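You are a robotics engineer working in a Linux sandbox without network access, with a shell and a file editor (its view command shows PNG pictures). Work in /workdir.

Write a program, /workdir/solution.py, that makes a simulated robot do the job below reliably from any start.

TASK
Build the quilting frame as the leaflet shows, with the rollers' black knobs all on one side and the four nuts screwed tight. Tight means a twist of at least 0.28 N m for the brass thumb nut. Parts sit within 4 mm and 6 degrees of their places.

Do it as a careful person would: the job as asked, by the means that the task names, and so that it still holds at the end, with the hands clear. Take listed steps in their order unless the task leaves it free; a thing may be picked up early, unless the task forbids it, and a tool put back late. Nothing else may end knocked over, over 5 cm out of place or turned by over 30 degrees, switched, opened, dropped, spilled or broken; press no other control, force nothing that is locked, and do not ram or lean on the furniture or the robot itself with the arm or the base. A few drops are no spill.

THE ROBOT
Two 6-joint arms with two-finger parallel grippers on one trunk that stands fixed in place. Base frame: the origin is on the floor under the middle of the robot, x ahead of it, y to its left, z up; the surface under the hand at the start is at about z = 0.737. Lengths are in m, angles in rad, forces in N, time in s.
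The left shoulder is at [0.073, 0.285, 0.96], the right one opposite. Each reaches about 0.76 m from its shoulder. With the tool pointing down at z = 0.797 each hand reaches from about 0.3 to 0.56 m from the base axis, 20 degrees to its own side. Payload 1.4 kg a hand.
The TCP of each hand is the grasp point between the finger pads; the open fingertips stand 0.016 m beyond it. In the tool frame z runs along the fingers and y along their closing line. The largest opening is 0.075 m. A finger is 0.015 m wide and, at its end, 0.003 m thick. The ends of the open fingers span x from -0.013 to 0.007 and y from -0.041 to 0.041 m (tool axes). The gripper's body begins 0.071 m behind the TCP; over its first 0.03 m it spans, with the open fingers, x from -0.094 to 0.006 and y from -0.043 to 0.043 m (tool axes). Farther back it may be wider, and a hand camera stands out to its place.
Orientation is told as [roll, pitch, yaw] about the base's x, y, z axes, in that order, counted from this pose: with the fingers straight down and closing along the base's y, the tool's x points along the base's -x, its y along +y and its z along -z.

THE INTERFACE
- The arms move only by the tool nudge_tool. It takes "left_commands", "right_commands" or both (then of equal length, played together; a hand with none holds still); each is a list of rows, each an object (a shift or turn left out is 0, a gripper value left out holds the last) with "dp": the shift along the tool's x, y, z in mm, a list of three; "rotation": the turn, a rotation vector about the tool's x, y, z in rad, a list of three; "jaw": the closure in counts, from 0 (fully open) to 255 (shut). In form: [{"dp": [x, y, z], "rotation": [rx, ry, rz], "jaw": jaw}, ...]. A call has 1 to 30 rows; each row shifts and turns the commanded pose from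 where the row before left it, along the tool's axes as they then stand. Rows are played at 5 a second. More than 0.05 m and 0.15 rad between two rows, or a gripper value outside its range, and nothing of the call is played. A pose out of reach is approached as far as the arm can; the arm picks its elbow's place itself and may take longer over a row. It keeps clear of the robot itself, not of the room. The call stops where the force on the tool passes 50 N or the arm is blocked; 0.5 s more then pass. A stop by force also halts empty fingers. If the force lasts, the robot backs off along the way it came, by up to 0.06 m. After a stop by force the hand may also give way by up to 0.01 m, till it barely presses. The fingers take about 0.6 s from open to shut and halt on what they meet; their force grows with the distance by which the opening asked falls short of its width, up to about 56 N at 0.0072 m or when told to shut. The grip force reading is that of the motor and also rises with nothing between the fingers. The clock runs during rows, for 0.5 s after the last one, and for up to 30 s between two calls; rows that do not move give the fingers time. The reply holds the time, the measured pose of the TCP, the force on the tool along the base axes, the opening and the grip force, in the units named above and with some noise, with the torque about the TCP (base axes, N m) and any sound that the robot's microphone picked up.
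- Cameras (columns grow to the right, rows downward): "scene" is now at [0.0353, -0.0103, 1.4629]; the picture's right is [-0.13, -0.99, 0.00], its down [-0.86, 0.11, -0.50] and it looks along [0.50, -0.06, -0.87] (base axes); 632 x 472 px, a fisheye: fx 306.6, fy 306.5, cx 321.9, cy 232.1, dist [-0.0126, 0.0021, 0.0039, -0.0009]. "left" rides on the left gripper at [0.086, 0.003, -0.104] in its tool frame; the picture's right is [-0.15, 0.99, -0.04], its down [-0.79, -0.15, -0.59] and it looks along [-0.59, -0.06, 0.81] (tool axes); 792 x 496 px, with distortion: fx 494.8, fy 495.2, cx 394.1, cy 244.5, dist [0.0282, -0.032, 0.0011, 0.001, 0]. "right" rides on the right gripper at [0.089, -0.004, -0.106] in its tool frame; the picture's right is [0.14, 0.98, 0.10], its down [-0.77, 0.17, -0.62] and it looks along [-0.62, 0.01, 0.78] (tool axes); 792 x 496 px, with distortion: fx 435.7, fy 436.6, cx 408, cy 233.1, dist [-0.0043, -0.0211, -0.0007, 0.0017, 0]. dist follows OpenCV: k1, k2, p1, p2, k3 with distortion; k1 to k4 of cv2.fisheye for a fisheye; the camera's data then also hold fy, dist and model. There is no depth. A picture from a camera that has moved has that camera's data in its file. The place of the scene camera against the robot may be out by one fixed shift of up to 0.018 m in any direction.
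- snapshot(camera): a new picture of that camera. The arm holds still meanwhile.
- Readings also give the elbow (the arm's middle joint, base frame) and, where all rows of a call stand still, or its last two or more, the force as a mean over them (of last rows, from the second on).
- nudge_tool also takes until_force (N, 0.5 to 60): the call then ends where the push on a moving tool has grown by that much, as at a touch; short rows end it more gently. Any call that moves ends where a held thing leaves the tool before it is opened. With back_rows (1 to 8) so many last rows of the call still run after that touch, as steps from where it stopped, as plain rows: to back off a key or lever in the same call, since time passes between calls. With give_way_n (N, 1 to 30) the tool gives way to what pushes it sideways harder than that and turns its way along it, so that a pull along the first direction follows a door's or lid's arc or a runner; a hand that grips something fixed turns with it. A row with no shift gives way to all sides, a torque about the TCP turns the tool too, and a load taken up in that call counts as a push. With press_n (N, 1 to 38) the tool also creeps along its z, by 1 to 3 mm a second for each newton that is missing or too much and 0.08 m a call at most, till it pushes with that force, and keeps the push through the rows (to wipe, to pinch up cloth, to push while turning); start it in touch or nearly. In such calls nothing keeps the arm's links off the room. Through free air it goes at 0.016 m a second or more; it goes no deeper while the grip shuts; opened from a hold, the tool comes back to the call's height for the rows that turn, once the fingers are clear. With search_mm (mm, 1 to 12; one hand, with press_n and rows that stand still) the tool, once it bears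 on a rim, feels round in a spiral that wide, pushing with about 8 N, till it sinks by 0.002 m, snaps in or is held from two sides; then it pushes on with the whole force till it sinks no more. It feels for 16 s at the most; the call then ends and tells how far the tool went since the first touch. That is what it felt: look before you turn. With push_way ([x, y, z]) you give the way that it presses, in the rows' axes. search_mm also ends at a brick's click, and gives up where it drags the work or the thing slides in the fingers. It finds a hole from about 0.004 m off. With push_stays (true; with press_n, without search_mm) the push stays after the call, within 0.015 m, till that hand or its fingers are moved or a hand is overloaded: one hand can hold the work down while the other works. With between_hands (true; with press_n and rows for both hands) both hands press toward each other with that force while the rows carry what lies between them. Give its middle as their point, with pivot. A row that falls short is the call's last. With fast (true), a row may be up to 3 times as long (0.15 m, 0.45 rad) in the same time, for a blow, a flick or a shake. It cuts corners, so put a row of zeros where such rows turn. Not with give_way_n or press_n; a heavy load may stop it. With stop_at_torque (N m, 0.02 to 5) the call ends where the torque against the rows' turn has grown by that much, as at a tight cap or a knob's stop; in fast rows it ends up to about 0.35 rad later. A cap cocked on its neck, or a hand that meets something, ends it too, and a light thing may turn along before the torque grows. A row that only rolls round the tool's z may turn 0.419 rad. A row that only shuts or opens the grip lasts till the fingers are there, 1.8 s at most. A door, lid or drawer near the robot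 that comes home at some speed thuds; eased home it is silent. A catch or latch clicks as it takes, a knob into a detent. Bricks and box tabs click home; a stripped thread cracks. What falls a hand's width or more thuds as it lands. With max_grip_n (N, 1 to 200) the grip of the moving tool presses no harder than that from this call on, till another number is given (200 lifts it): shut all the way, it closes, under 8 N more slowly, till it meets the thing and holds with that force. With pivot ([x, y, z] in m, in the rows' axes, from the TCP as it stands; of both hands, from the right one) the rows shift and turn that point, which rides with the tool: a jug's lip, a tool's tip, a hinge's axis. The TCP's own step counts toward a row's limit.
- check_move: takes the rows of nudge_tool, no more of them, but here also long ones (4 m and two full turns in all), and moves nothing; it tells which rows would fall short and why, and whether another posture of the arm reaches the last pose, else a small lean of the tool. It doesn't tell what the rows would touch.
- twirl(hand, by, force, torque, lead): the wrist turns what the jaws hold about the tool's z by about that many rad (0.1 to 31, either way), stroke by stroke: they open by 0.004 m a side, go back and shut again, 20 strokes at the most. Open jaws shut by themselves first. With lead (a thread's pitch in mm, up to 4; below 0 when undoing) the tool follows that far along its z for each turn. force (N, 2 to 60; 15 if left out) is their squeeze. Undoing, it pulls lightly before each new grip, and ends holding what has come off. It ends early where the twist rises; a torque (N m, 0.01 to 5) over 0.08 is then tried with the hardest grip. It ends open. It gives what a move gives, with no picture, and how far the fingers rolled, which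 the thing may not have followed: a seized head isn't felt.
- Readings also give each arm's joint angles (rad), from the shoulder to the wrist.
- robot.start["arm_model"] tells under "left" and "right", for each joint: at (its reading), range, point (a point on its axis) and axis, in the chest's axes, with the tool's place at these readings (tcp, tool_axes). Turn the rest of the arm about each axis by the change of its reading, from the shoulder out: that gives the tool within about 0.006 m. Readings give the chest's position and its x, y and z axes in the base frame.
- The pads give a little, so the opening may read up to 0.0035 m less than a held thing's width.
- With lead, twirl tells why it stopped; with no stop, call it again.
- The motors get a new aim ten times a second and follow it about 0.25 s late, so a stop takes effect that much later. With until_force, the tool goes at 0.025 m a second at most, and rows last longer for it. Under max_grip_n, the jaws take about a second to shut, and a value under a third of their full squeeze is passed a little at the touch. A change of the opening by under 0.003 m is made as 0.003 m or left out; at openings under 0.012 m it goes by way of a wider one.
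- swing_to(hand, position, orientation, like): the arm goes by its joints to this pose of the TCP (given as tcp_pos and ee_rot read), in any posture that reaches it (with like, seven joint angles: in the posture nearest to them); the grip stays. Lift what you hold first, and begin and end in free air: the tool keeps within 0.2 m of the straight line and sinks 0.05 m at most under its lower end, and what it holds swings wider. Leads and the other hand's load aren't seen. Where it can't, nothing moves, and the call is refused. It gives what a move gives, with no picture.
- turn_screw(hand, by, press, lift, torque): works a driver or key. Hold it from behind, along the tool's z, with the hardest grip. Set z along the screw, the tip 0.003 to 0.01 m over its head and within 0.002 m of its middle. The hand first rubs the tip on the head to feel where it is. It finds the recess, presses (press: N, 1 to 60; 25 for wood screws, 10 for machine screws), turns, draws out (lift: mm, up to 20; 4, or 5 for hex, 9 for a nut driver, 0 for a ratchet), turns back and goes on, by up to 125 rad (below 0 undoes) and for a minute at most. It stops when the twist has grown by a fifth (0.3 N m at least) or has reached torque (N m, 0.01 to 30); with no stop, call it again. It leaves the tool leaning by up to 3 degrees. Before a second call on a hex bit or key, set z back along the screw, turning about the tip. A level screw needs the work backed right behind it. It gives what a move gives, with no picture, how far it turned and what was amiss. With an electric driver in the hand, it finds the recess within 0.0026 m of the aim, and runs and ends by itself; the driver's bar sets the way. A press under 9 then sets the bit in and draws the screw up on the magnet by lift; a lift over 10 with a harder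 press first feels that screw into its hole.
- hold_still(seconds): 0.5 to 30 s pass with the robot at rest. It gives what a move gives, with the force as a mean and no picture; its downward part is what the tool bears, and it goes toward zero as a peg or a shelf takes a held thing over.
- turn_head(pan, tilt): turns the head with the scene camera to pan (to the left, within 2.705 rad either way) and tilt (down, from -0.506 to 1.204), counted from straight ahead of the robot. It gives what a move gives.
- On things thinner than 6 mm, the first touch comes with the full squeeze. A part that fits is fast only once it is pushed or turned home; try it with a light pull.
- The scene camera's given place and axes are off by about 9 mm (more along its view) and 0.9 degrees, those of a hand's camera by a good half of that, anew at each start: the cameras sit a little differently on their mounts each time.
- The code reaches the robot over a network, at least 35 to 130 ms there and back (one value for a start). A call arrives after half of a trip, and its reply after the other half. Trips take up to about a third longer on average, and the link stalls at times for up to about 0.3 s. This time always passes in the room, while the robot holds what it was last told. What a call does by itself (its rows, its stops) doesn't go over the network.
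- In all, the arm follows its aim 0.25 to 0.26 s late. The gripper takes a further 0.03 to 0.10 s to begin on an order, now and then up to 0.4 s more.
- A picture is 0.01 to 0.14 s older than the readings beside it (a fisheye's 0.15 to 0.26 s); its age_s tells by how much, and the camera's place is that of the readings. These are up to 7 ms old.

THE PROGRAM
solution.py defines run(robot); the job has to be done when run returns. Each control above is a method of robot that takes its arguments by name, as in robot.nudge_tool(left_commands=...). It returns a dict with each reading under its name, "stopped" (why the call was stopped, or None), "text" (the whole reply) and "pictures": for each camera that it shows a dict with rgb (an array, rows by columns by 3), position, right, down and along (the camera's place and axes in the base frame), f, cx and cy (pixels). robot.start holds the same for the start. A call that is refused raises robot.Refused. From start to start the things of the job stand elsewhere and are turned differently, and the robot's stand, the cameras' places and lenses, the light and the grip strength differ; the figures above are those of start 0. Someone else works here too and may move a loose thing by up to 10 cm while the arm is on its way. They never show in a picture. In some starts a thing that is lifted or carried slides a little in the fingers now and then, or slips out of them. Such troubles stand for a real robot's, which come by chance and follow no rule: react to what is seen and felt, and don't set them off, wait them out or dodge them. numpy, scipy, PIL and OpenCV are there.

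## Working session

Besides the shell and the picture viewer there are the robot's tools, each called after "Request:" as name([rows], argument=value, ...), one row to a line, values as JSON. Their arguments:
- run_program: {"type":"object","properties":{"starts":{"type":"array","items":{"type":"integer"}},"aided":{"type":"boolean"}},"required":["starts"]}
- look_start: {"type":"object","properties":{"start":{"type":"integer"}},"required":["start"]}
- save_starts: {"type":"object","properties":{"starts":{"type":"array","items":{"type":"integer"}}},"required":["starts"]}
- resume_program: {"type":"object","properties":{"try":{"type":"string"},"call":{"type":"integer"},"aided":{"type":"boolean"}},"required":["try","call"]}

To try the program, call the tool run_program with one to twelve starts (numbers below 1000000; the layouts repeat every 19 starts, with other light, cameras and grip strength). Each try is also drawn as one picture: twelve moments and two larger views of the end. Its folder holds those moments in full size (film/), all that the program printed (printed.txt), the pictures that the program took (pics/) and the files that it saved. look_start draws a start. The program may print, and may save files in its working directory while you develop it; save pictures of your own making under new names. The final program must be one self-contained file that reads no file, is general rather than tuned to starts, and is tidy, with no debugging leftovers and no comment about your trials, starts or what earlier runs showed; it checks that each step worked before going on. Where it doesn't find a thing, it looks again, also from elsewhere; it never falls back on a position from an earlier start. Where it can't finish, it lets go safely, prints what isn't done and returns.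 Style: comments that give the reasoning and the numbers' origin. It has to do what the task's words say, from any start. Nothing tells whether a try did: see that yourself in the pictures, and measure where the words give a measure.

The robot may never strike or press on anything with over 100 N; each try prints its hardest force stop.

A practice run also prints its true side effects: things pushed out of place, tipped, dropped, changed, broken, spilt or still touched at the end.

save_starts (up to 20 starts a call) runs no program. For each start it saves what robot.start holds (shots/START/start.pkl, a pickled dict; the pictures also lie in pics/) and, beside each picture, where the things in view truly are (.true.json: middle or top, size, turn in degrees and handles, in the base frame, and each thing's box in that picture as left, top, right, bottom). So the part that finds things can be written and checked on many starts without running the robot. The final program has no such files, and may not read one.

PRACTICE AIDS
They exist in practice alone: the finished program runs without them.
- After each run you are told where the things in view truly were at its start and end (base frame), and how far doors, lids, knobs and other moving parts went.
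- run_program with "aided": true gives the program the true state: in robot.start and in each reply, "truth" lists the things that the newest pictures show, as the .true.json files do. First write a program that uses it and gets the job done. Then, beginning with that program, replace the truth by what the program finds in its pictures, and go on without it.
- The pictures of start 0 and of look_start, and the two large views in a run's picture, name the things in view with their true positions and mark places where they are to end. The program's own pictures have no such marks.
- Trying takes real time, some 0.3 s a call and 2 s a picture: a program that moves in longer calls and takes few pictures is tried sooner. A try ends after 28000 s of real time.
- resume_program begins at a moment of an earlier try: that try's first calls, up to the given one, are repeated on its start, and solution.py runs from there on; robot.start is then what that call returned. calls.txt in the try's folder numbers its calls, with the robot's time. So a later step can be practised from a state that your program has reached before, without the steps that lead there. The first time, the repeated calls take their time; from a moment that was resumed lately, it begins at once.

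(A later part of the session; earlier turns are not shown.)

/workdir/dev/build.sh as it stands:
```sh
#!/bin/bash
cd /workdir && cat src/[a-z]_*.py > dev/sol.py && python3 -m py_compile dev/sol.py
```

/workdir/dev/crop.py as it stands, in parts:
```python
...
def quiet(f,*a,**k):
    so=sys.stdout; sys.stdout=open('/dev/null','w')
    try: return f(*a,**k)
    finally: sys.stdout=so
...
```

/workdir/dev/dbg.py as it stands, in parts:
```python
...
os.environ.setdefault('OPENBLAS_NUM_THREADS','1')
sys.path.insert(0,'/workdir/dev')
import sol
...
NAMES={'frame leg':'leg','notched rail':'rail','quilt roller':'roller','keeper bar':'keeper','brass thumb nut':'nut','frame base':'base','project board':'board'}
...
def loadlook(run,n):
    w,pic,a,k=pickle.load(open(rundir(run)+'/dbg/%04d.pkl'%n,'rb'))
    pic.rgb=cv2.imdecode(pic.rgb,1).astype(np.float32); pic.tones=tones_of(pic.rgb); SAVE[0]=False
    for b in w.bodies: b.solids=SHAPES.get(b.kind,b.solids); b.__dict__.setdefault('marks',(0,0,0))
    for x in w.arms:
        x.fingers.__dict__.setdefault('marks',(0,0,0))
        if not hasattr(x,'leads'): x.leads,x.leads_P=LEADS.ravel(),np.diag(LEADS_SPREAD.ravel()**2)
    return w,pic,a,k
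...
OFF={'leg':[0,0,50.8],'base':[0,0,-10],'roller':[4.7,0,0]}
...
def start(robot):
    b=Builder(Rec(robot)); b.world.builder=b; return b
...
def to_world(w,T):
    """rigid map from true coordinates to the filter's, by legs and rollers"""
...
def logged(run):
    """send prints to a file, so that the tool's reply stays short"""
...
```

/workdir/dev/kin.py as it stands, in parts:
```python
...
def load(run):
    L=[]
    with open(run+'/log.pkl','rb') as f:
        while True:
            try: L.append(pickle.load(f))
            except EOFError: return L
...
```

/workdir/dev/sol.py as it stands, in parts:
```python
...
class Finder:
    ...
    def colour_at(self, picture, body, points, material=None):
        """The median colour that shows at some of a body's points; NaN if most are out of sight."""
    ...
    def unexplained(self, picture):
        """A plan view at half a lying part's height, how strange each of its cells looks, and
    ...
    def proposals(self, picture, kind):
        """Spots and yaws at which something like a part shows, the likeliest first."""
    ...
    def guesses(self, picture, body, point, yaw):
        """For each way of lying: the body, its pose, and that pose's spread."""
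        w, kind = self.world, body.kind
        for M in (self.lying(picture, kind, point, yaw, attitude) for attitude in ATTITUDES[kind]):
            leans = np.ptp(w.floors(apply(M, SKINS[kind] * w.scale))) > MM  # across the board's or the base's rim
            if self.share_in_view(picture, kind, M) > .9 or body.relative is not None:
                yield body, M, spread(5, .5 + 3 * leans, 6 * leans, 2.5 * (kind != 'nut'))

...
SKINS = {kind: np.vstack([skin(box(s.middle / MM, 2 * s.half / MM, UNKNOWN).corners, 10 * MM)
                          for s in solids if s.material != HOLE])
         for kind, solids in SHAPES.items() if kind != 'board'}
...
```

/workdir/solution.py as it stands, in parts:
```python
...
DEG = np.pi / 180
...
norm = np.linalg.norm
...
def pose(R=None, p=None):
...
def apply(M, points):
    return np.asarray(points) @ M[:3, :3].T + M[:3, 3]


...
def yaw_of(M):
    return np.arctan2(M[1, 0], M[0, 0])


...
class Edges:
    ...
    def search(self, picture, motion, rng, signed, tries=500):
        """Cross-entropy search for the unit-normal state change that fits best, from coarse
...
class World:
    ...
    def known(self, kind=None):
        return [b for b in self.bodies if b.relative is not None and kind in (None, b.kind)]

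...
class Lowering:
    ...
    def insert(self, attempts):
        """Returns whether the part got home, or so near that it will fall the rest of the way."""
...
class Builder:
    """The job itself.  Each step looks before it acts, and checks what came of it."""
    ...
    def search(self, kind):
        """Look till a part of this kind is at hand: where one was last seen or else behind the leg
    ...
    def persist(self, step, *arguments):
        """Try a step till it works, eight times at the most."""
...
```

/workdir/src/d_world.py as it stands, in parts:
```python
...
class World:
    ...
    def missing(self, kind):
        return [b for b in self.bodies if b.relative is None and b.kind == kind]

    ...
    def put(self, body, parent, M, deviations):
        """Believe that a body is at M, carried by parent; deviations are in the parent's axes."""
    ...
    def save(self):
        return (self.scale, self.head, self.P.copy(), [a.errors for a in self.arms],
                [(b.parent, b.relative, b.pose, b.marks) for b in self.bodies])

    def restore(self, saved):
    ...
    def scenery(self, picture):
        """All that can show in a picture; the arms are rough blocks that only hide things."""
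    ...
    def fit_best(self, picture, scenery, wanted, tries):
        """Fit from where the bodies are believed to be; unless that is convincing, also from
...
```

```bash
cd /workdir && cat src/d_world.py; df -h /workdir | tail -1
```

```text
# ------------------------------------------------------------------------------------------
# The estimate of the scene
# ------------------------------------------------------------------------------------------
KIT = dict(board=1, base=1, leg=4, rail=2, roller=3, keeper=2, nut=4)
# A part in its place shows about 0.8 of its edges, one a few mm off 0.65, a wrong place 0.25.
GOOD_MATCH, CLEAR_MATCH = .55, .76


def spread(shift, height, tilt, yaw):
    """Standard deviations of a pose from mm and degrees."""
    return np.array([shift * MM, shift * MM, height * MM, tilt * DEG, tilt * DEG, yaw * DEG])


# How far a part is sought that may have slid between the pads, along the mat, or onto something.
SLIP = np.array([5 * MM, .7 * MM, 5 * MM, 1.5 * DEG, 6 * DEG, 1.5 * DEG])
SHOVE, TUMBLE = spread(8, 0, 0, 4), spread(7, 7, 6, 4)


def root_of(covariance):
    """L with L L' = covariance, leaving out the directions that are fixed."""
    values, vectors = np.linalg.eigh(covariance)
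    free = values > 1e-13
    return vectors[:, free] * np.sqrt(values[free])


class World:
    """Kalman filter over the kit's scale, the head camera's error, both arms' errors and every
    part's pose."""
    SCALE, HEAD = 0, slice(1, 7)

    def __init__(self, link):
        self.link, self.rng = link, np.random.default_rng(0)
        n = len(ARM_ERRORS)
        self.arms = [Arm(link, name, slice(7 + i * n, 7 + (i + 1) * n))
                     for i, name in enumerate(('left', 'right'))]
        kinds = [kind for kind, count in KIT.items() for _ in range(count)]
        first = 7 + 2 * n
        self.bodies = [Body(kind, slice(first + 6 * i, first + 6 * i + 6)) for i, kind in enumerate(kinds)]
        self.board, self.base = self.bodies[:2]
        self.scale, self.head = .965, np.zeros(6)
        self.P = np.diag(np.r_[.03, spread(9, 13, .7, .7), ARM_ERRORS, ARM_ERRORS,
                               np.zeros(6 * len(kinds))] ** 2)

    # --- book-keeping
    @property
    def mm(self):
        """One millimetre of the kit's drawing, in metres."""
        return self.scale * MM

    def known(self, kind=None):
        return [b for b in self.bodies if b.relative is not None and kind in (None, b.kind)]

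    def missing(self, kind):
        return [b for b in self.bodies if b.relative is None and b.kind == kind]

    def on(self, parent, relative):
        """Pose in the base frame of a pose on a part, whose lengths go with the kit's scale."""
        if parent is None:
            return relative
        factor = 1 if isinstance(parent, Arm) else self.scale
        return parent.pose @ pose(relative[:3, :3], relative[:3, 3] * factor)

    def other(self, arm):
        return self.arms[arm is self.arms[0]]

    def where(self, place):
        """A place's pose, moved along with the parts that it rests on."""
        offsets = [(s.part.relative - s.relative)[:3, 3] * [1, 1, 0] for s in place.supports if s.part]
        return self.on(place.parent, shifted(place.relative, np.mean(offsets or [0 * EZ], 0)))

    def floors(self, points):
        """The height of the table, the board or the base under each point."""
        heights = np.full(len(points), self.board.pose[2, 3] - BOARD_SIZE[2] * self.mm)
        for body, size in ((self.board, BOARD_SIZE), (self.base, BASE_SIZE)):
            if body.relative is not None:
                inside = abs(apply(inverse(body.pose), points)) < np.array(size) * self.mm / 2
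                heights[inside[:, 0] & inside[:, 1]] = body.pose[2, 3]
        return heights

    def carrier(self, M):
        """The base or the board, whichever a loose part at M moves with."""
        return self.base if self.floors([M[:3, 3]])[0] > self.board.pose[2, 3] + .01 else self.board

    def rest(self, kind, M):
        """M lowered or raised till a part there rests on what is under most of it."""
        points = apply(M, SKINS[kind] * self.scale)
        return shifted(M, EZ * (np.median(self.floors(points)) - points[:, 2].min()))

    def lifts(self, part, points):
        """How far each of a part's points has to rise to be above the ground and the low things on it."""
        eye = points.mean(0) + 5 * EZ
        depth = cast([b for b in self.known() if b is not part], eye, points - eye)[0]
        tops, floors = eye[2] + depth * (points[:, 2] - eye[2]), self.floors(points)
        return np.where(abs(tops - floors) < .045, tops, floors) - points[:, 2]

    def propped(self, part, M):
        """M raised and tilted till a long part there rests on the low things under it."""
        points = apply(M, SKINS[part.kind] * self.scale)
        axis, middle, lifts = M[:3, LONG_AXIS[part.kind]], points.mean(0), self.lifts(part, points)
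        along = (points - middle) @ axis
        lift, slope = min(((lifts - along * slope).max(), slope) for slope in np.arange(-.6, .61, .02))
        return shifted(turned(M, np.arctan(slope) * np.cross(axis, EZ), middle), lift * EZ)

    def refresh(self):
        for arm in self.arms:
            arm.pose = arm.fingers.pose = arm.true_pose(arm.q)
        for body in self.known():
            body.pose, body.scale = self.on(body.parent, body.relative), self.scale

    def put(self, body, parent, M, deviations):
        """Believe that a body is at M, carried by parent; deviations are in the parent's axes."""
        self.refresh()
        relative = M if parent is None else inverse(parent.pose) @ M
        factor = self.scale if isinstance(parent, Body) else 1
        self.forget(body)
        body.parent, body.relative = parent, pose(relative[:3, :3], relative[:3, 3] / factor)
        self.loosen(body, deviations)
        self.refresh()

    def forget(self, body):
        body.parent = body.relative = None
        self.P[body.slot, :] = self.P[:, body.slot] = 0

    def loosen(self, body, deviations):
        self.P[body.slot, body.slot] += np.diag(np.square(deviations))

    def change(self, x):
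        self.scale += x[self.SCALE]
        self.head = self.head + x[self.HEAD]
        for arm in self.arms:
            arm.errors = arm.errors + x[arm.slot]
        for body in self.known():
            body.relative = nudged(body.relative, x[body.slot])
        self.refresh()

    def save(self):
        return (self.scale, self.head, self.P.copy(), [a.errors for a in self.arms],
                [(b.parent, b.relative, b.pose, b.marks) for b in self.bodies])

    def restore(self, saved):
        self.scale, self.head, P, errors, beliefs = saved
        self.P = P.copy()
        for arm, e in zip(self.arms, errors):
            arm.errors = e
        for body, belief in zip(self.bodies, beliefs):
            body.parent, body.relative, body.pose, body.marks = belief
        self.refresh()

    # --- how the state moves what a picture shows
    def twist(self, thing):
        """Twist of an arm's or a body's origin for each state."""
        J = np.zeros((6, len(self.P)))
        if isinstance(thing, Arm):
            J[:, thing.slot] = thing.error_jacobian()
            return J
        axes = np.eye(3)
        if thing.parent is not None:
            axes, r = thing.parent.pose[:3, :3], thing.pose[:3, 3] - thing.parent.pose[:3, 3]
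            J = lever(r) @ self.twist(thing.parent)
            if isinstance(thing.parent, Body):
                J[:3, self.SCALE] += r / self.scale
        if thing.slot:
            J[:, thing.slot] = lever(np.zeros(3), axes)
        return J

    def aim_camera(self, picture):
        """Set a picture's true pose; returns its twist for each state."""
        arm = picture.arm
        if arm is None:
            picture.pose = picture.read @ nudged(np.eye(4), self.head)
            J = np.zeros((6, len(self.P)))
            J[:, self.HEAD] = lever(np.zeros(3), picture.read[:3, :3])
            return J
        picture.pose = arm.pose @ nudged(arm.camera, arm.errors[CAMERA])
        J = lever(picture.pose[:3, 3] - arm.pose[:3, 3]) @ self.twist(arm)
        J[:, arm.slot][:, CAMERA] = lever(np.zeros(3), arm.pose[:3, :3])
        return J

    def scenery(self, picture):
        """All that can show in a picture; the arms are rough blocks that only hide things."""
        bodies = self.known() + [DECK_SCREEN]
        for arm in self.arms:
            if arm is picture.arm or arm.held:
                bodies.append(arm.fingers)
            if arm is picture.arm:
                continue
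            joints = arm.chain(arm.q)[1]
            hand = Body('robot', solids=[box([-40, 0, -140 if arm.held else -90], [120, 140, 220], UNKNOWN),
                                         box([60, 0, -115], [100, 50, 50], UNKNOWN)])
            hand.pose = arm.pose
            bodies.append(hand)
            for a, b in zip(joints[1:4], joints[2:5]):
                limb = Body('robot', solids=[box([0, 0, 0], [norm(b - a) / MM + 90, 100, 100], UNKNOWN)])
                limb.pose = pose(Rotation.align_vectors([b - a], [EX])[0].as_matrix(), (a + b) / 2)
                bodies.append(limb)
        return bodies

    def predict(self, picture, scenery, wanted):
        """The edges of the wanted bodies, and their pixel shifts for each state."""
        camera = self.aim_camera(picture)
        edges = Edges(picture, scenery, wanted)
        motion = np.zeros((len(edges.body), 2, len(self.P)))
        for i in np.unique(edges.body):
            body, k = scenery[i], edges.body == i
            r, slope = edges.points[k] - body.pose[:3, 3], edges.slope[k]
            relative = self.twist(body) - lever(body.pose[:3, 3] - picture.pose[:3, 3]) @ camera
            motion[k] = np.concatenate([slope, np.cross(r[:, None], slope)], 2) @ relative
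            if body.slot:
                motion[k, :, self.SCALE] += np.einsum('nij,nj->ni', slope, r) / self.scale
        return edges, motion

    def fit(self, picture, scenery, wanted, attempt=0):
        """One Kalman update from the edges of the wanted bodies; sets their marks."""
        L = root_of(self.P)
        z = np.zeros(L.shape[1])  # the change so far, in units of the prior's spread
        for body in wanted:
            body.marks = 0.0, 0.0, 0.0
        for stage in ('wide', 'rough', 'fine')[0 if attempt else 1:]:
            edges, motion = self.predict(picture, scenery, wanted)
            if len(motion) < 8:
                self.change(-L @ z)
                return
            if stage == 'wide':
                step = edges.search(picture, motion @ L, self.rng, signed=attempt % 2)
            else:
                A = np.einsum('ni,nij->nj', edges.normals, motion) @ L
                sigmas = np.array([4, 3, 2.5, 2, 1.5] if stage == 'rough' else [2, 1.5, 1.2, 1.2])
                sigmas = sigmas * (.6 if picture.fisheye else 1)
                offsets, weights = edges.candidates(picture, int(2.5 * sigmas[0]) + 1)
                step = np.zeros(len(z))
                for i, sigma in enumerate(sigmas):
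                    found, belief = nearest_edges(offsets, weights, A @ step, sigma)
                    if stage == 'fine' and i >= 2:
                        belief = belief * self.judge(scenery, edges, belief)
                    # Neighbouring points share their errors, so none counts as better than 2 px.
                    w = belief / max(sigma, 2.0) ** 2
                    information = A.T @ (A * w[:, None]) + np.eye(len(z))
                    step = np.linalg.solve(information, A.T @ (w * found) - z)
            z = z + step
            self.change(L @ step)
        self.P = L @ np.linalg.solve(information, L.T)
        self.aim_camera(picture)

    @staticmethod
    def judge(scenery, edges, belief):
        """Rate each body by the share of its edges found, and say which points to trust.  A bar
        that is off lengthwise still shows its long edges, so its worst direction counts too."""
        trusted = np.zeros(len(belief), bool)
        for i in np.unique(edges.body):
            body, k = scenery[i], edges.body == i
            strength = edges.strength[k]
            ways = np.einsum('ni,nij->nj', edges.normals[k], edges.slope[k]) @ body.pose[:3, :3]
            weight = strength[:, None] * ways ** 2 / (ways ** 2).sum(1, keepdims=True)
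            share = belief[k] @ strength / strength.sum()
            worst = ((belief[k] @ weight + 2 * share) / (weight.sum(0) + 2)).min()
            # A nearly right shape still finds 45 % of its faint edges and 70 % of its clear ones.
            body.marks = (share + 2 * worst) / 3, strength.sum(), (belief[k] - .45 - .25 * strength).sum()
            trusted[k] = body.match > GOOD_MATCH - .1
        return trusted

    def fit_best(self, picture, scenery, wanted, tries):
        """Fit from where the bodies are believed to be; unless that is convincing, also from
        wide searches.  Leaves the best fit, or no change if none is any good; returns its match."""
        before, best = self.save(), None
        for attempt in range(tries + 1):
            self.restore(before)
            self.fit(picture, scenery, wanted, attempt)
            seen = sum(b.seen for b in wanted)
            score = sum(b.match * b.seen for b in wanted) / (seen + 1)
            if best is None or score > best[0]:
                best = score, self.save(), [b.marks for b in wanted]
            if best[0] > CLEAR_MATCH or seen == 0:
                break
        self.restore(best[1] if best[0] > GOOD_MATCH - .12 else before)
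        for body, marks in zip(wanted, best[2]):
            body.marks = marks
        return best[0]

    # --- looking
    def snapshot(self, arm=None):
        name = arm.name if arm else 'scene'
        picture = Picture(self.link.call('snapshot', camera=name)['pictures'][name], arm)
        if arm:
            arm.read(picture.read)
            arm.fingers.solids = finger_shapes(arm.opening)
        self.refresh()
        self.aim_camera(picture)
        return picture

    def doubt(self, body):
        """Roughly how far a body's ends may be from where they are believed, in m."""
        variance = np.diag(self.P)[body.slot]
        return np.sqrt(variance[:3].sum() + .06 ** 2 * variance[3:].sum())

    def age(self, arm, loaded):
        """Between pictures half of an arm's remainder fades and a new share comes in; a larger
        one if the hand presses on something, which bends the arm by a millimetre or two."""
        k = np.arange(len(self.P))[arm.slot][REMAINDER]
        arm.errors = arm.errors.copy()
        arm.errors[REMAINDER] /= 2
        self.P[k, :] /= 2
        self.P[:, k] /= 2
        self.P[k, k] += ARM_ERRORS[REMAINDER] ** 2 * (6 if loaded else .75) + arm.errors[REMAINDER] ** 2
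        self.refresh()

    def family(self, body):
        return [b for b in self.known() if body in (b, b.parent)]

    def absorb(self, picture, suspects=None, loaded=False):
        """Update everything from a picture.  The camera is fixed first, on what is well known,
        then each doubtful part is sought by itself.  suspects: for parts that may have slipped
        or been moved, how far to seek them unless they show clearly where they were."""
        scenery, arm, suspects = self.scenery(picture), picture.arm, suspects or {}
        if arm:
            self.age(arm, loaded)
            match = self.fit_best(picture, scenery, [arm.fingers], 0 if arm.calibrated else 8)
            arm.calibrated |= match > GOOD_MATCH
        else:
            self.P[self.HEAD, self.HEAD] += np.diag(spread(.5, .5, .1, .1) ** 2)
        groups = [self.family(b) for b in self.known()[1:] if b in suspects or self.doubt(b) > 3 * MM]
        steady = [b for b in self.known() if not any(b in group for group in groups)]
        for group in [steady, *groups]:
            before = self.save()
            match = self.fit_best(picture, scenery, group, 3)
            if group[0] in suspects and match < CLEAR_MATCH:
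                stayed = self.save()
                self.restore(before)
                self.loosen(group[0], suspects[group[0]])
                if self.fit_best(picture, scenery, group, 8) < max(match + .13, GOOD_MATCH):
                    self.restore(stayed)
        self.aim_camera(picture)

    def look(self, arm=None, suspects=None, loaded=False):
        picture = self.snapshot(arm)
        self.absorb(picture, suspects, loaded)
        return picture


/dev/vda        252G  7.7G   74G  10% /
```

```bash
cd /workdir && cat > dev/final.sh <<'EOF'
#!/bin/bash
cd /workdir && cat src/[a-z]_*.py | grep -vE "^ +print\('(   |TAKE|SCREW)" > solution.py && python3 -m py_compile solution.py && awk 'length>120' solution.py | wc -l
EOF
chmod +x dev/final.sh dev/build.sh; dev/final.sh; cmp solution.py dev/final_v1.py && echo same
cat > dev/stub_survey.py <<'EOF'
import sys; sys.path.insert(0,'/workdir/dev')
from dbg import *
def check(w,T):
    bad=[]
    G=to_world(w,T)
    for t in T:
        k=NAMES.get(t['name'])
        if k in (None,'board','base'): continue
        c=apply(G,t['centre'])
        bs=[b for b in w.known(k) if norm(apply(b.pose,np.array(OFF.get(k,[0,0,0]))*w.mm)-c)<.008]
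        if not bs: bad.append('no '+k); continue
        b=bs[0]
        if k in ('rail','nut') and abs(np.arccos(np.clip(b.pose[2,2],-1,1))/DEG-t['tilt'])>20: bad.append('face %s %.0f/%.0f'%(k,np.arccos(np.clip(b.pose[2,2],-1,1))/DEG,t['tilt']))
        if k=='roller' and np.cos(yaw_of(b.pose)-t['yaw']*DEG)<.9: bad.append('knob')
    return bad
def go(robot):
    T=[t for t in robot.start.get('truth') or [] if t['name'] in NAMES]
    b=Builder(robot); w=b.world
    b.persist(b.survey)
    r=b.link.robot; n=r.n
    def alltruth():
        f=open('log.pkl','rb'); T=[]
        while True:
            try: x=pickle.load(f)[2]
            except EOFError: return T
            for t in x.get('truth') or []:
                if t['name'] in NAMES: T=[u for u in T if u['name']!=t['name'] or norm(np.subtract(u['centre'],t['centre']))>.015]+[t]
    print('! survey',n,'missing',[x.kind for x in w.bodies if x.relative is None],check(w,alltruth()))
    if any(x.relative is None for x in w.bodies):
        for k in ('rail','keeper','roller','nut'): b.search(k)
        print('! search',r.n,'missing',[x.kind for x in w.bodies if x.relative is None],check(w,alltruth()))
run=logged(go)
EOF
dev/build.sh; cp dev/stub_survey.py solution.py
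```

```text
0
same
```

Request:
run_program(starts=[322], aided=true)

```text
start 322: the program ran to its end; ended at 176 s after 62 calls; force stops 0; side effects: none; picture: runs/038_start322/film.png
truly, at the start (base frame, m): frame leg middle [0.268, -0.311, 0.814], turned 84.0 degrees; frame leg middle [0.333, -0.318, 0.814], turned 169.0 degrees; frame leg middle [0.397, -0.325, 0.814], turned 173.0 degrees; frame leg middle [0.462, -0.332, 0.814], turned 84.0 degrees; notched rail middle [0.43, 0.256, 0.759], turned 169.0 degrees; notched rail middle [0.409, -0.164, 0.759], turned 168.0 degrees; quilt roller middle [0.442, 0.408, 0.764], turned -6.0 degrees; quilt roller middle [0.436, 0.353, 0.764], turned -6.0 degrees; quilt roller middle [0.43, 0.297, 0.764], turned -6.0 degrees; keeper bar middle [0.485, -0.235, 0.753], turned 174.0 degrees; keeper bar middle [0.382, -0.278, 0.753], turned -14.0 degrees; brass thumb nut middle [0.313, 0.144, 0.754], turned 176.0 degrees; brass thumb nut middle [0.301, 0.102, 0.754], turned 38.0 degrees; brass thumb nut middle [0.298, 0.046, 0.754], turned 7.0 degrees; brass thumb nut middle [0.281, -0.028, 0.754], turned -6.0 degrees; project board middle [0.403, 0.043, 0.754], turned -96.0 degrees
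truly, at the end (base frame, m): frame leg middle [0.268, -0.311, 0.814], turned 84.0 degrees; frame leg middle [0.333, -0.318, 0.814], turned 169.0 degrees; frame leg middle [0.397, -0.325, 0.814], turned 173.0 degrees; frame leg middle [0.462, -0.332, 0.814], turned 84.0 degrees; notched rail middle [0.43, 0.256, 0.759], turned 169.0 degrees; notched rail middle [0.409, -0.164, 0.759], turned 168.0 degrees; quilt roller middle [0.442, 0.408, 0.764], turned -6.0 degrees; quilt roller middle [0.436, 0.353, 0.764], turned -6.0 degrees; quilt roller middle [0.43, 0.297, 0.764], turned -6.0 degrees; keeper bar middle [0.485, -0.235, 0.753], turned 174.0 degrees; keeper bar middle [0.382, -0.278, 0.753], turned -14.0 degrees; brass thumb nut middle [0.313, 0.144, 0.754], turned 176.0 degrees; brass thumb nut middle [0.301, 0.102, 0.754], turned 38.0 degrees; brass thumb nut middle [0.298, 0.046, 0.754], turned 7.0 degrees; brass thumb nut middle [0.281, -0.028, 0.754], turned -6.0 degrees; frame base middle [0.436, 0.039, 0.757], turned -96.0 degrees
! survey 51 missing ['keeper'] ['no rail', 'no keeper']
! search 62 missing ['keeper'] ['no rail', 'no keeper']
real 163 s, cpu 48 s
```

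```bash
cd /workdir && cut -c1-170 runs/038_start322/log.txt
```

```text
  look #8 right cam 16.9mm 2.73deg s=0.9460 f=0.79 (0.3s)  boa0:0.74/172[-3.1 -9.4 -2.2][ 0.  -0.   0.5] bas1:0.86/188[0.7 1.3 0. ][0. 0. 0.]
  look #10 right cam 1.9mm 0.59deg s=0.9456 f=0.85 (0.1s)  boa0:0.83/81[-2.   1.   1.5][ 0.  -0.  -0.5] leg3:0.87/69[ 0.1  0.4 -0. ][ 0.1 -0.  -3.1]
  look #14 left cam 5.9mm 1.40deg s=0.9357 f=0.87 (0.5s)  boa0:0.46/143[-5.9 -3.9  2.3][ 0.  -0.   0.3]
  look #16 left cam 1.3mm 0.32deg s=0.9360 f=0.87 (0.4s)  boa0:0.63/195[ 1.1 -0.  -0. ][ 0.  -0.  -0.2]
         try roller [0.428, 0.304, 0.76] [0.86, 91.24, 21.39] True
         try roller [0.428, 0.304, 0.76] [0.84, 63.55, 18.0] False
         try roller [0.434, 0.361, 0.76] [0.86, 96.34, 22.93] True
         try roller [0.434, 0.361, 0.76] [0.85, 73.34, 20.0] False
         try roller [0.439, 0.417, 0.76] [0.86, 98.27, 24.7] True
         try roller [0.439, 0.417, 0.76] [0.74, 82.35, 18.16] False
  look #19 scene cam 1.6mm 0.14deg s=0.9367 f=0.00 (0.9s)  leg3:0.57/37 leg4:0.55/34 leg5:0.62/32
  look #21 right cam 3.2mm 0.15deg s=0.9302 f=0.84 (0.1s)  boa0:0.86/71[-2.8 -0.3  1.9][ 0.  -0.  -0.1]
         try keeper [0.498, -0.231, 0.751] [0.87, 101.98, 17.48] False
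         try keeper [0.496, -0.231, 0.755] [0.46, 68.5, -8.35] False
         try rail [0.495, -0.231, 0.756] [0.66, 153.5, 21.94] True
         try rail [0.496, -0.231, 0.755] [0.15, 79.1, -38.58] True
         try rail [0.496, -0.231, 0.755] [0.17, 85.6, -34.49] True
         try keeper [0.474, -0.169, 0.751] [0.12, 49.3, -22.69] False
         try keeper [0.472, -0.17, 0.755] [0.11, 81.37, -50.13] False
         try rail [0.471, -0.17, 0.756] [0.49, 102.85, -5.22] True
         try rail [0.472, -0.17, 0.755] [0.53, 72.9, -13.31] True
         try rail [0.472, -0.17, 0.755] [0.18, 76.0, -43.78] True
         try keeper [0.498, -0.325, 0.751] [0.06, 70.9, -45.34] False
         try keeper [0.496, -0.324, 0.755] [0.19, 40.33, -19.26] False
         try rail [0.495, -0.324, 0.756] [0.05, 92.35, -71.99] True
         try rail [0.496, -0.324, 0.755] [0.07, 61.6, -50.58] True
         try rail [0.496, -0.324, 0.755] [0.15, 42.1, -32.46] True
         try keeper [0.506, -0.197, 0.751] [0.05, 94.44, -61.19] False
         try keeper [0.504, -0.197, 0.755] [0.14, 53.77, -33.65] False
         try rail [0.503, -0.198, 0.756] [0.08, 112.95, -86.76] True
         try rail [0.504, -0.197, 0.755] [0.05, 104.25, -83.46] True
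         try rail [0.504, -0.197, 0.755] [0.1, 115.05, -94.11] True
         try nut [0.492, -0.171, 0.752] [0.28, 51.8, -21.75] False
         try nut [0.438, -0.163, 0.752] [0.09, 49.5, -29.77] False
         try nut [0.458, -0.293, 0.752] [0.47, 50.8, -11.72] False
  look #23 right cam 0.7mm 0.10deg s=0.9294 f=0.83 (0.4s)  rai6:0.69/132[ 2.6  0.7 -5.1][-0.2 -1.4 -0.2]
         try keeper [0.42, -0.159, 0.751] [0.45, 113.55, -17.29] False
         try keeper [0.417, -0.16, 0.755] [0.48, 89.32, -11.86] False
         try rail [0.416, -0.161, 0.757] [0.87, 181.2, 64.15] True
         try rail [0.417, -0.16, 0.755] [0.66, 163.55, 1.75] True
         try rail [0.417, -0.16, 0.755] [0.47, 173.2, -9.33] True
         try nut [0.356, -0.267, 0.752] [0.15, 50.5, -25.43] False
         try nut [0.459, -0.293, 0.752] [0.54, 49.8, -8.84] False
         try nut [0.328, -0.257, 0.752] [0.62, 46.3, -2.01] False
         try nut [0.383, -0.271, 0.752] [0.16, 49.8, -25.34] False
         try nut [0.545, -0.252, 0.743] [0.01, 34.2, -24.42] False
  look #27 left cam 0.8mm 0.16deg s=0.9292 f=0.87 (0.2s) 
         try keeper [0.436, 0.257, 0.751] [0.43, 120.1, -6.0] False
         try keeper [0.434, 0.257, 0.755] [0.68, 48.5, 1.06] False
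         try keeper [0.478, 0.253, 0.751] [0.08, 118.06, -72.95] False
         try keeper [0.475, 0.253, 0.755] [0.1, 71.46, -42.35] False
         try keeper [0.31, 0.111, 0.751] [0.04, 108.25, -71.32] False
         try keeper [0.309, 0.113, 0.755] [0.06, 71.01, -50.97] False
         try nut [0.302, 0.049, 0.752] [0.85, 48.1, 9.79] True
         try nut [0.316, 0.147, 0.752] [0.75, 48.5, 6.07] True
         try nut [0.306, 0.103, 0.752] [0.85, 39.2, 7.5] True
         try nut [0.513, 0.247, 0.752] [0.54, 50.8, -8.52] False
         try nut [0.36, 0.273, 0.752] [0.52, 53.5, -10.06] False
         try nut [0.456, 0.257, 0.752] [0.17, 51.5, -25.35] False
  look #31 right cam 2.0mm 0.56deg s=0.9286 f=0.84 (0.3s) 
         try keeper [0.426, 0.249, 0.752] [0.21, 83.7, -36.56] False
         try keeper [0.423, 0.244, 0.755] [0.5, 94.72, -18.88] False
         try keeper [0.476, 0.239, 0.752] [0.12, 87.18, -47.07] True
         try keeper [0.472, 0.235, 0.755] [0.14, 90.56, -56.65] False
         try keeper [0.42, 0.277, 0.752] [0.18, 80.59, -29.35] False
         try keeper [0.417, 0.272, 0.755] [0.28, 78.71, -21.04] False
         try nut [0.285, -0.023, 0.753] [0.88, 51.5, 11.19] True
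  look #34 scene cam 1.1mm 0.08deg s=0.9284 f=0.00 (1.7s)  leg2:0.65/40 leg3:0.62/37 leg4:0.57/34 leg5:0.64/32 rai6:0.58/70
  look #36 right cam 0.7mm 0.24deg s=0.9300 f=0.85 (0.3s)  rai6:0.67/127[ 0.9 -0.  -1.3][-1.4 -0.3  0. ]
         try keeper [0.388, -0.273, 0.751] [0.88, 114.7, 26.25] True
         try keeper [0.387, -0.274, 0.755] [0.38, 70.47, -26.82] True
         try keeper [0.17, -0.126, 0.742] [0.1, 97.96, -63.01] True
         try keeper [0.172, -0.129, 0.746] [0.07, 80.12, -58.14] True
         try keeper [0.168, -0.179, 0.742] [0.08, 90.08, -52.98] False
         try keeper [0.17, -0.182, 0.746] [0.19, 76.46, -39.68] False
  look #40 left cam 0.4mm 0.15deg s=0.9299 f=0.86 (0.2s) 
         try keeper [0.438, 0.261, 0.751] [0.32, 116.85, -32.14] False
         try keeper [0.436, 0.26, 0.755] [0.5, 68.84, -5.84] False
  look #44 right cam 0.4mm 0.22deg s=0.9294 f=0.85 (0.2s)  rai6:0.57/163
  look #47 scene cam 0.5mm 0.03deg s=0.9294 f=0.00 (2.0s)  leg2:0.63/40 leg3:0.62/37 leg4:0.58/35 leg5:0.62/33 rai6:0.61/68
  look #49 left cam 0.8mm 0.29deg s=0.9290 f=0.86 (0.4s)  leg3:0.06/12
         try keeper [0.438, 0.255, 0.751] [0.37, 114.25, -25.95] False
         try keeper [0.436, 0.256, 0.755] [0.49, 72.35, -5.71] False
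         try keeper [0.741, -0.072, 0.742] [0.45, 75.32, -16.5] True
         try keeper [0.736, -0.066, 0.746] [0.33, 83.73, -24.24] True
         try keeper [0.484, 0.251, 0.751] [0.15, 117.37, -64.53] False
         try keeper [0.482, 0.253, 0.755] [0.1, 64.03, -35.42] False
  look #51 left cam 1.0mm 0.08deg s=0.9292 f=0.87 (0.2s)  rai6:0.39/75
         try keeper [0.741, -0.059, 0.742] [0.48, 79.02, -17.99] True
         try keeper [0.736, -0.055, 0.746] [0.42, 89.28, -18.13] True
! survey 51 missing ['keeper'] ['no rail', 'no keeper']
  look #55 right cam 0.3mm 0.14deg s=0.9290 f=0.86 (0.2s)  rai6:0.62/158
  look #58 scene cam 0.4mm 0.03deg s=0.9290 f=0.00 (1.5s)  leg2:0.63/40 leg3:0.60/37 leg4:0.58/35 leg5:0.65/33 rai6:0.61/69 kee11:0.64/34
  look #60 left cam 0.4mm 0.20deg s=0.9290 f=0.87 (0.1s) 
         try keeper [0.45, 0.166, 0.857] [0.04, 82.95, -68.93] False
         try keeper [0.45, 0.166, 0.857] [0.04, 82.95, -68.96] False
         try keeper [0.436, 0.257, 0.752] [0.44, 120.1, -6.47] False
         try keeper [0.433, 0.257, 0.755] [0.69, 47.5, 1.95] False
         try keeper [0.436, 0.257, 0.762] [0.74, 119.1, 16.54] False
         try keeper [0.433, 0.257, 0.765] [0.72, 47.5, 3.77] False
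  look #62 left cam 0.6mm 0.12deg s=0.9290 f=0.87 (0.2s)  rai6:0.50/132
         try keeper [0.45, 0.166, 0.857] [0.05, 72.22, -52.74] False
         try keeper [0.45, 0.166, 0.857] [0.05, 72.22, -52.72] False
         try keeper [0.426, -0.078, 0.857] [0.16, 105.64, -53.65] True
         try keeper [0.426, -0.078, 0.857] [0.16, 105.64, -53.65] True
         try keeper [0.747, -0.047, 0.742] [0.53, 71.82, -11.97] True
         try keeper [0.741, -0.044, 0.746] [0.56, 79.57, -7.4] True
         try keeper [0.747, -0.047, 0.752] [0.57, 68.2, -9.98] True
         try keeper [0.741, -0.044, 0.756] [0.54, 83.97, -9.66] True
! search 62 missing ['keeper'] ['no rail', 'no keeper']
```

```bash
cd /workdir && cat dev/crop.py | head -20; cat > /tmp/a.py <<'EOF'
import sys; sys.path.insert(0,'/workdir/dev')
from dbg import *
ims=[]
for n in (21,23,36,27):
    w,pic,a,k=loadlook('038_*',n)
    ims.append(pic.rgb[::-1,::-1,::-1].astype(np.uint8))
cv2.imwrite('/tmp/m.png',np.vstack([np.hstack(ims[:2]),np.hstack(ims[2:])]))
EOF
python3 /tmp/a.py
```

```text
import sys; sys.path.insert(0,'/workdir/dev')
from dbg import *
import dbg
def quiet(f,*a,**k):
    so=sys.stdout; sys.stdout=open('/dev/null','w')
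    try: return f(*a,**k)
    finally: sys.stdout=so
def crop(w,pic,b,W=790,H=230,dots=True):
    px=pic.project(apply(b.pose,SKINS[b.kind]*w.scale)); lo,hi=px.min(0),px.max(0); c=(lo+hi)/2; sc=min(W/(hi[0]-lo[0]+24),H/(hi[1]-lo[1]+16)); s=-sc if pic.arm else sc
    A=np.array([[s,0,W/2-s*c[0]],[0,s,H/2-s*c[1]]]); im=cv2.warpAffine(np.uint8(pic.rgb[...,::-1]),A,(W,H),flags=cv2.INTER_CUBIC)
    E=Edges(pic,w.scenery(pic),[b])
    if len(E.pixels) and dots:
        o,wt=E.candidates(pic,4); _,bel=nearest_edges(o,wt,0*o[:,0],1.2)
        for p,x,st in zip(E.pixels,bel,E.strength): cv2.circle(im,tuple(((A[:,:2]@p+A[:,2])*16).round().astype(int)),int(12+20*st),(0,255,0) if x>.4 else (0,0,255),-1,cv2.LINE_AA,4)
    return im
def fit_at(w,pic,kind,p,yaw,att):
    for b in w.known(kind):
        if norm(b.pose[:2,3]-p[:2])<.04: w.forget(b)
    F=Finder(w); b=w.missing(kind)[0]; sp=min(F.proposals(pic,kind),key=lambda s:norm(s[0][:2]-p[:2])); M=F.attitudes(pic,kind,*sp)[att]
    leans=np.ptp(w.floors(apply(M,SKINS[kind]*w.scale)))>MM
```

View /tmp/m.png

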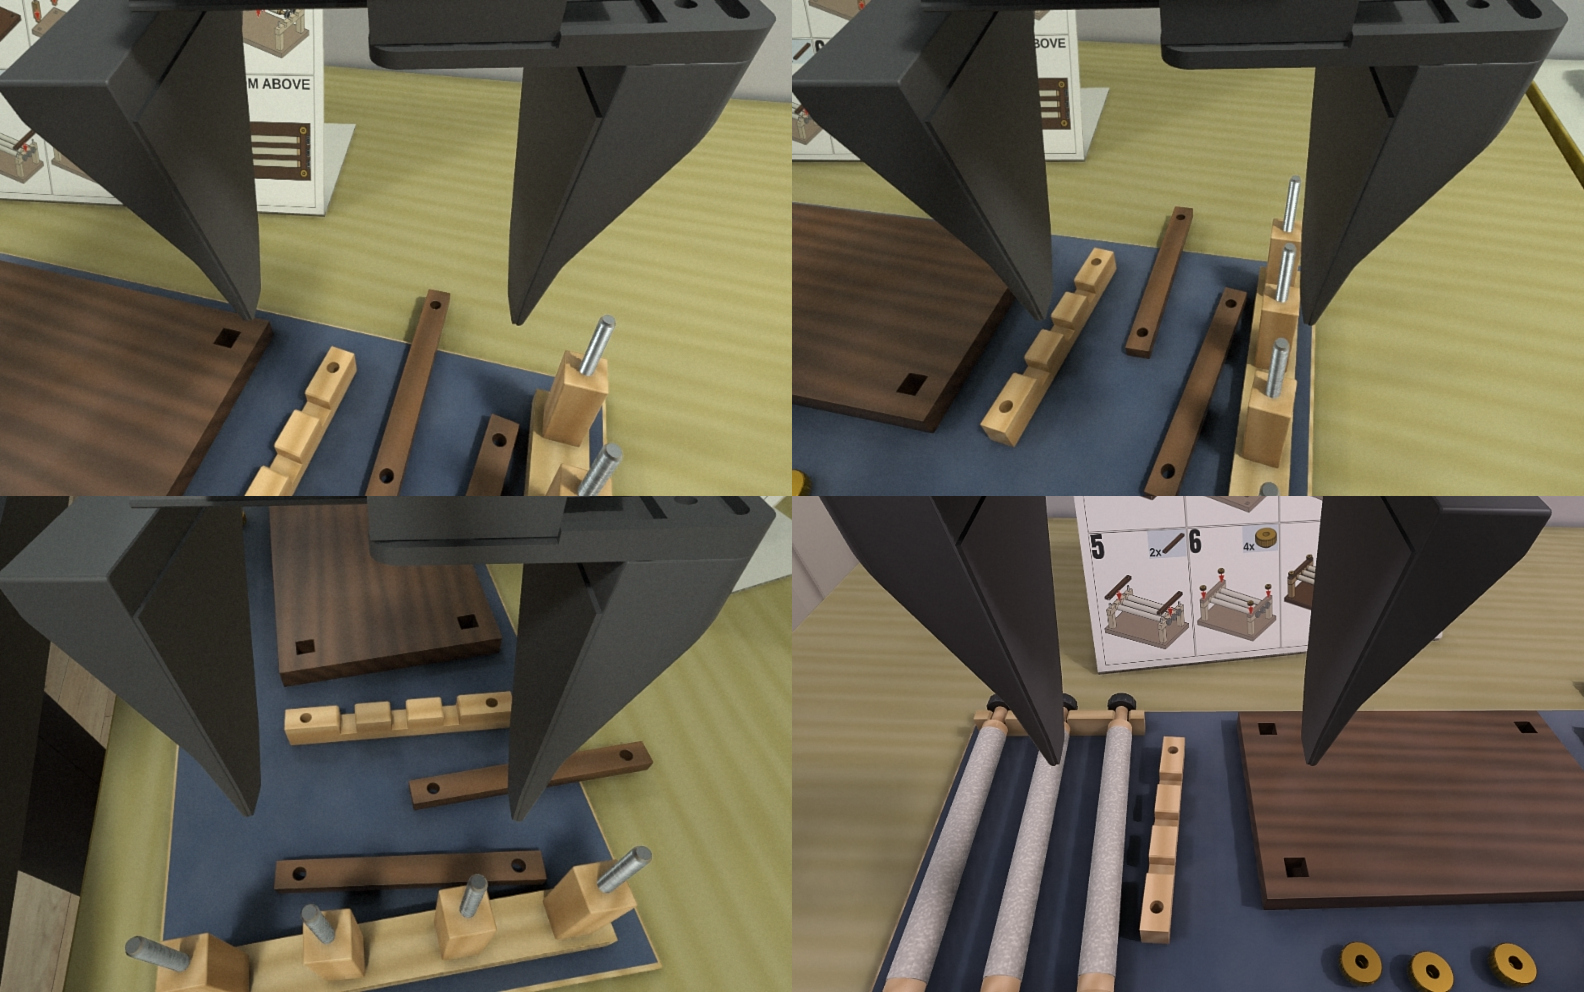

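```bash
cd /workdir && cat > /tmp/a.py <<'EOF'
import sys; sys.path.insert(0,'/workdir/dev')
from crop import *
np.set_printoptions(precision=2)
w,pic,a,k=loadlook('038_*',21); quiet(w.absorb,pic,*a,**k)
F=w.builder.finder
F.unexplained(pic); print('mat',F.mat_colours[pic.arm])
for kind in ('keeper','rail'):
    b=w.missing(kind)[0]; s=w.save()
    sp=min(F.proposals(pic,kind),key=lambda s:norm(s[0][:2]-[.498,-.231]))
    g=list(F.guesses(pic,b,*sp))[0]
    w.put(b,w.board,g[1],g[2]); w.fit_best(pic,w.scenery(pic),[b],6)
    print(kind,b.marks,b.pose[:3,3],np.arccos(b.pose[2,2])/DEG,g[2],F.colour_at(pic,b,.7*SKINS[kind],b.solids[0].material)-F.mat_colours[pic.arm])
    w.restore(s)
for b in w.known():
    if b.kind in SKINS: print(b.kind,F.colour_at(pic,b,.7*SKINS[b.kind],b.solids[0].material)-F.mat_colours[pic.arm])
EOF
python3 /tmp/a.py; cat dev/colour.py; ls shots | wc -l; ls shots/0 shots/0/pics; du -sh runs/* | sort -h | tail
```

```text
mat [-0.13 -0.14  4.37]
keeper (np.float64(0.8759745427715626), np.float64(78.95675511245457), np.float64(14.223501230751696)) [ 0.49 -0.23  0.75] 0.5731225203005964 [0.01 0.01 0.   0.1  0.1  0.04] [0.4  0.51 0.12]
rail (np.float64(0.6620915254705787), np.float64(153.5), np.float64(21.95042735935654)) [ 0.49 -0.23  0.75] 7.583379288088476 [0.01 0.01 0.   0.1  0.1  0.04] [0.4  0.5  0.12]
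base [ 0.34  0.39 -0.08]
leg [nan nan nan]
leg [nan nan nan]
leg [nan nan nan]
leg [0.37 0.6  0.37]
roller [nan nan nan]
roller [nan nan nan]
roller [nan nan nan]
import sys; sys.path.insert(0,'/workdir/dev')
from plantest import *
import io,contextlib
np.set_printoptions(precision=2); SAVE[0]=False; R={}
for s in range(20):
    w,T,st=world(s)
    for arm in (None,*w.arms):
        p=Picture(st['pictures'][arm.name if arm else 'scene'],arm); w.aim_camera(p)
        with contextlib.redirect_stdout(io.StringIO()): w.absorb(p)
        if max(w.base.match,w.board.match)<.6: continue
        st_=3 if arm else 1; g=np.mgrid[0:p.size[0]:st_,0:p.size[1]:st_].reshape(2,-1).T
        if not arm: g=g[(abs(g-p.centre)<[260,150]).all(1)]
        sc=w.scenery(p); d,o,m,n=cast(sc,p.pose[:3,3],p.rays(g)); L=np.log(p.rgb[g[:,1],g[:,0]]+4); C=np.c_[L[:,0]-L[:,1],L[:,1]-L[:,2],L[:,1]]
        ref=np.median(C[m==MAT],0) if (m==MAT).sum()>50 else None
        for i,b in enumerate(sc):
            mat={'board':MAT,'base':DARK,'keeper':DARK,'rail':LIGHT,'leg':LIGHT,'nut':BRASS,'roller':CLOTH,'fingers':FINGER}.get(b.kind)
            k=(o//100==i)&(m==mat)
            if k.sum()>30 and b.match>.3:
                c=np.median(C[k],0); R.setdefault((b.kind,bool(arm)),[]).append(np.r_[c,c-ref if ref is not None else [np.nan]*3])
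for k,v in sorted(R.items()):
    v=np.array(v); v=np.c_[v,v[:,1]-v[:,0],v[:,4]-v[:,3]]; print(k,len(v)); [print('   ',q,np.nanpercentile(v,q,axis=0)) for q in (3,50,97)]
78
shots/0:
pics
start.pkl

shots/0/pics:
000_left.json
000_left.png
000_left.true.json
000_right.json
000_right.png
000_right.true.json
000_scene.json
000_scene.png
000_scene.true.json
243M	runs/029_start62
244M	runs/032_start142
249M	runs/029_start146
252M	runs/029_start73
258M	runs/029_start148
263M	runs/029_start134
329M	runs/029_start142
405M	runs/027_start4
458M	runs/029_start141
697M	runs/028_start73
```

```bash
cd /workdir && for d in runs/*; do n=$(ls $d/dbg 2>/dev/null | grep -c pkl); [ $n -gt 5 ] && echo -n "$(basename $d):$n "; done; echo; cat dev/find6.py; cat dev/find5.py | head -60; cat dev/ed.py
```

```text
021_start76:10 021_start77:10 021_start80:10 021_start81:10 021_start84:10 021_start85:10 021_start86:10 021_start87:25 021_start88:10 021_start89:10 021_start91:10 021_start92:10 027_start4:18 028_start118:7 028_start61:10 028_start62:10 028_start65:8 028_start73:31 028_start96:11 029_start118:186 029_start133:44 029_start134:274 029_start139:228 029_start141:489 029_start142:334 029_start143:87 029_start144:54 029_start146:250 029_start148:265 029_start62:243 029_start73:258 030_start133:98 030_start139:130 030_start143:215 030_start144:121 031_start118:47 031_start139:83 031_start141:86 031_start143:96 032_start118:116 032_start142:248 038_start322:20 
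"""seated rollers in the last survey picture of each run"""
import sys; sys.path.insert(0,'/workdir/dev')
from crop import *
import re,io,contextlib
for d in sorted(glob.glob('/workdir/runs/'+sys.argv[1])):
    run=os.path.basename(d)
    if not os.path.exists(d+'/log.txt'): continue
    ns=[int(m) for m in re.findall(r'look #(\d+) left',open(d+'/log.txt').read())]
    if len(ns)<2 or ns[1]>40: continue
    w,pic,a,k=loadlook(run,ns[1])
    for b in w.known('roller'): w.forget(b)
    dbg._absorb(w,pic,*a,**k)
    F=Finder(w,holder_places(w.board)+frame_places(w.base)); o=io.StringIO()
    with contextlib.redirect_stdout(o): F.seated(pic,'roller')
    print(run,[round(F.share_in_view(pic,'roller',w.where(s)),2) for s in F.seats[4:7]],[(round(yaw_of(b.pose)/DEG),round(b.evidence)) for b in w.known('roller')], [l.split('] [')[1].replace(' ','') for l in o.getvalue().split('\n') if 'try' in l] if len(w.known('roller'))<3 else '')
"""find5 RUN:n:kind ...  forget nothing, run parts with tumbled"""
import sys; sys.path.insert(0,'/workdir/dev')
from crop import *
import io,contextlib
for a in sys.argv[1:]:
    run,n,kind=a.split(':'); w,pic=load(run,int(n)); F=Finder(w,holder_places(w.board)+frame_places(w.base)); F.mat_colours=w.builder.finder.mat_colours
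    miss=w.missing(kind); t=time.time(); o=io.StringIO()
    with contextlib.redirect_stdout(o): F.parts(pic,PROOF,[kind]) if int(n)>16 else F.seated(pic,kind)
    tries=[(l.split('] [')[1].strip()) for l in o.getvalue().split('\n') if 'try '+kind in l and ', -' not in l.split('] [')[1]]
    print(a,'%.0fs'%(time.time()-t),*tries[:8],'=>',[((b.pose[:3,3]*1000).round().tolist(),round(yaw_of(b.pose)/DEG),round(np.arccos(b.pose[2,2])/DEG)) for b in miss if b.relative is not None])
import re
def sub(f,a,b,n=1):
    p='/workdir/src/'+f; s=open(p).read()
    assert s.count(a)>=1,(f,a)
    assert n!=1 or s.count(a)==1,(f,a,s.count(a))
    open(p,'w').write(s.replace(a,b))
def between(f,a,b,new):
    p='/workdir/src/'+f; s=open(p).read()
    i=s.index(a); j=s.index(b,i) if b else len(s)
    open(p,'w').write(s[:i]+new+s[j:])
```

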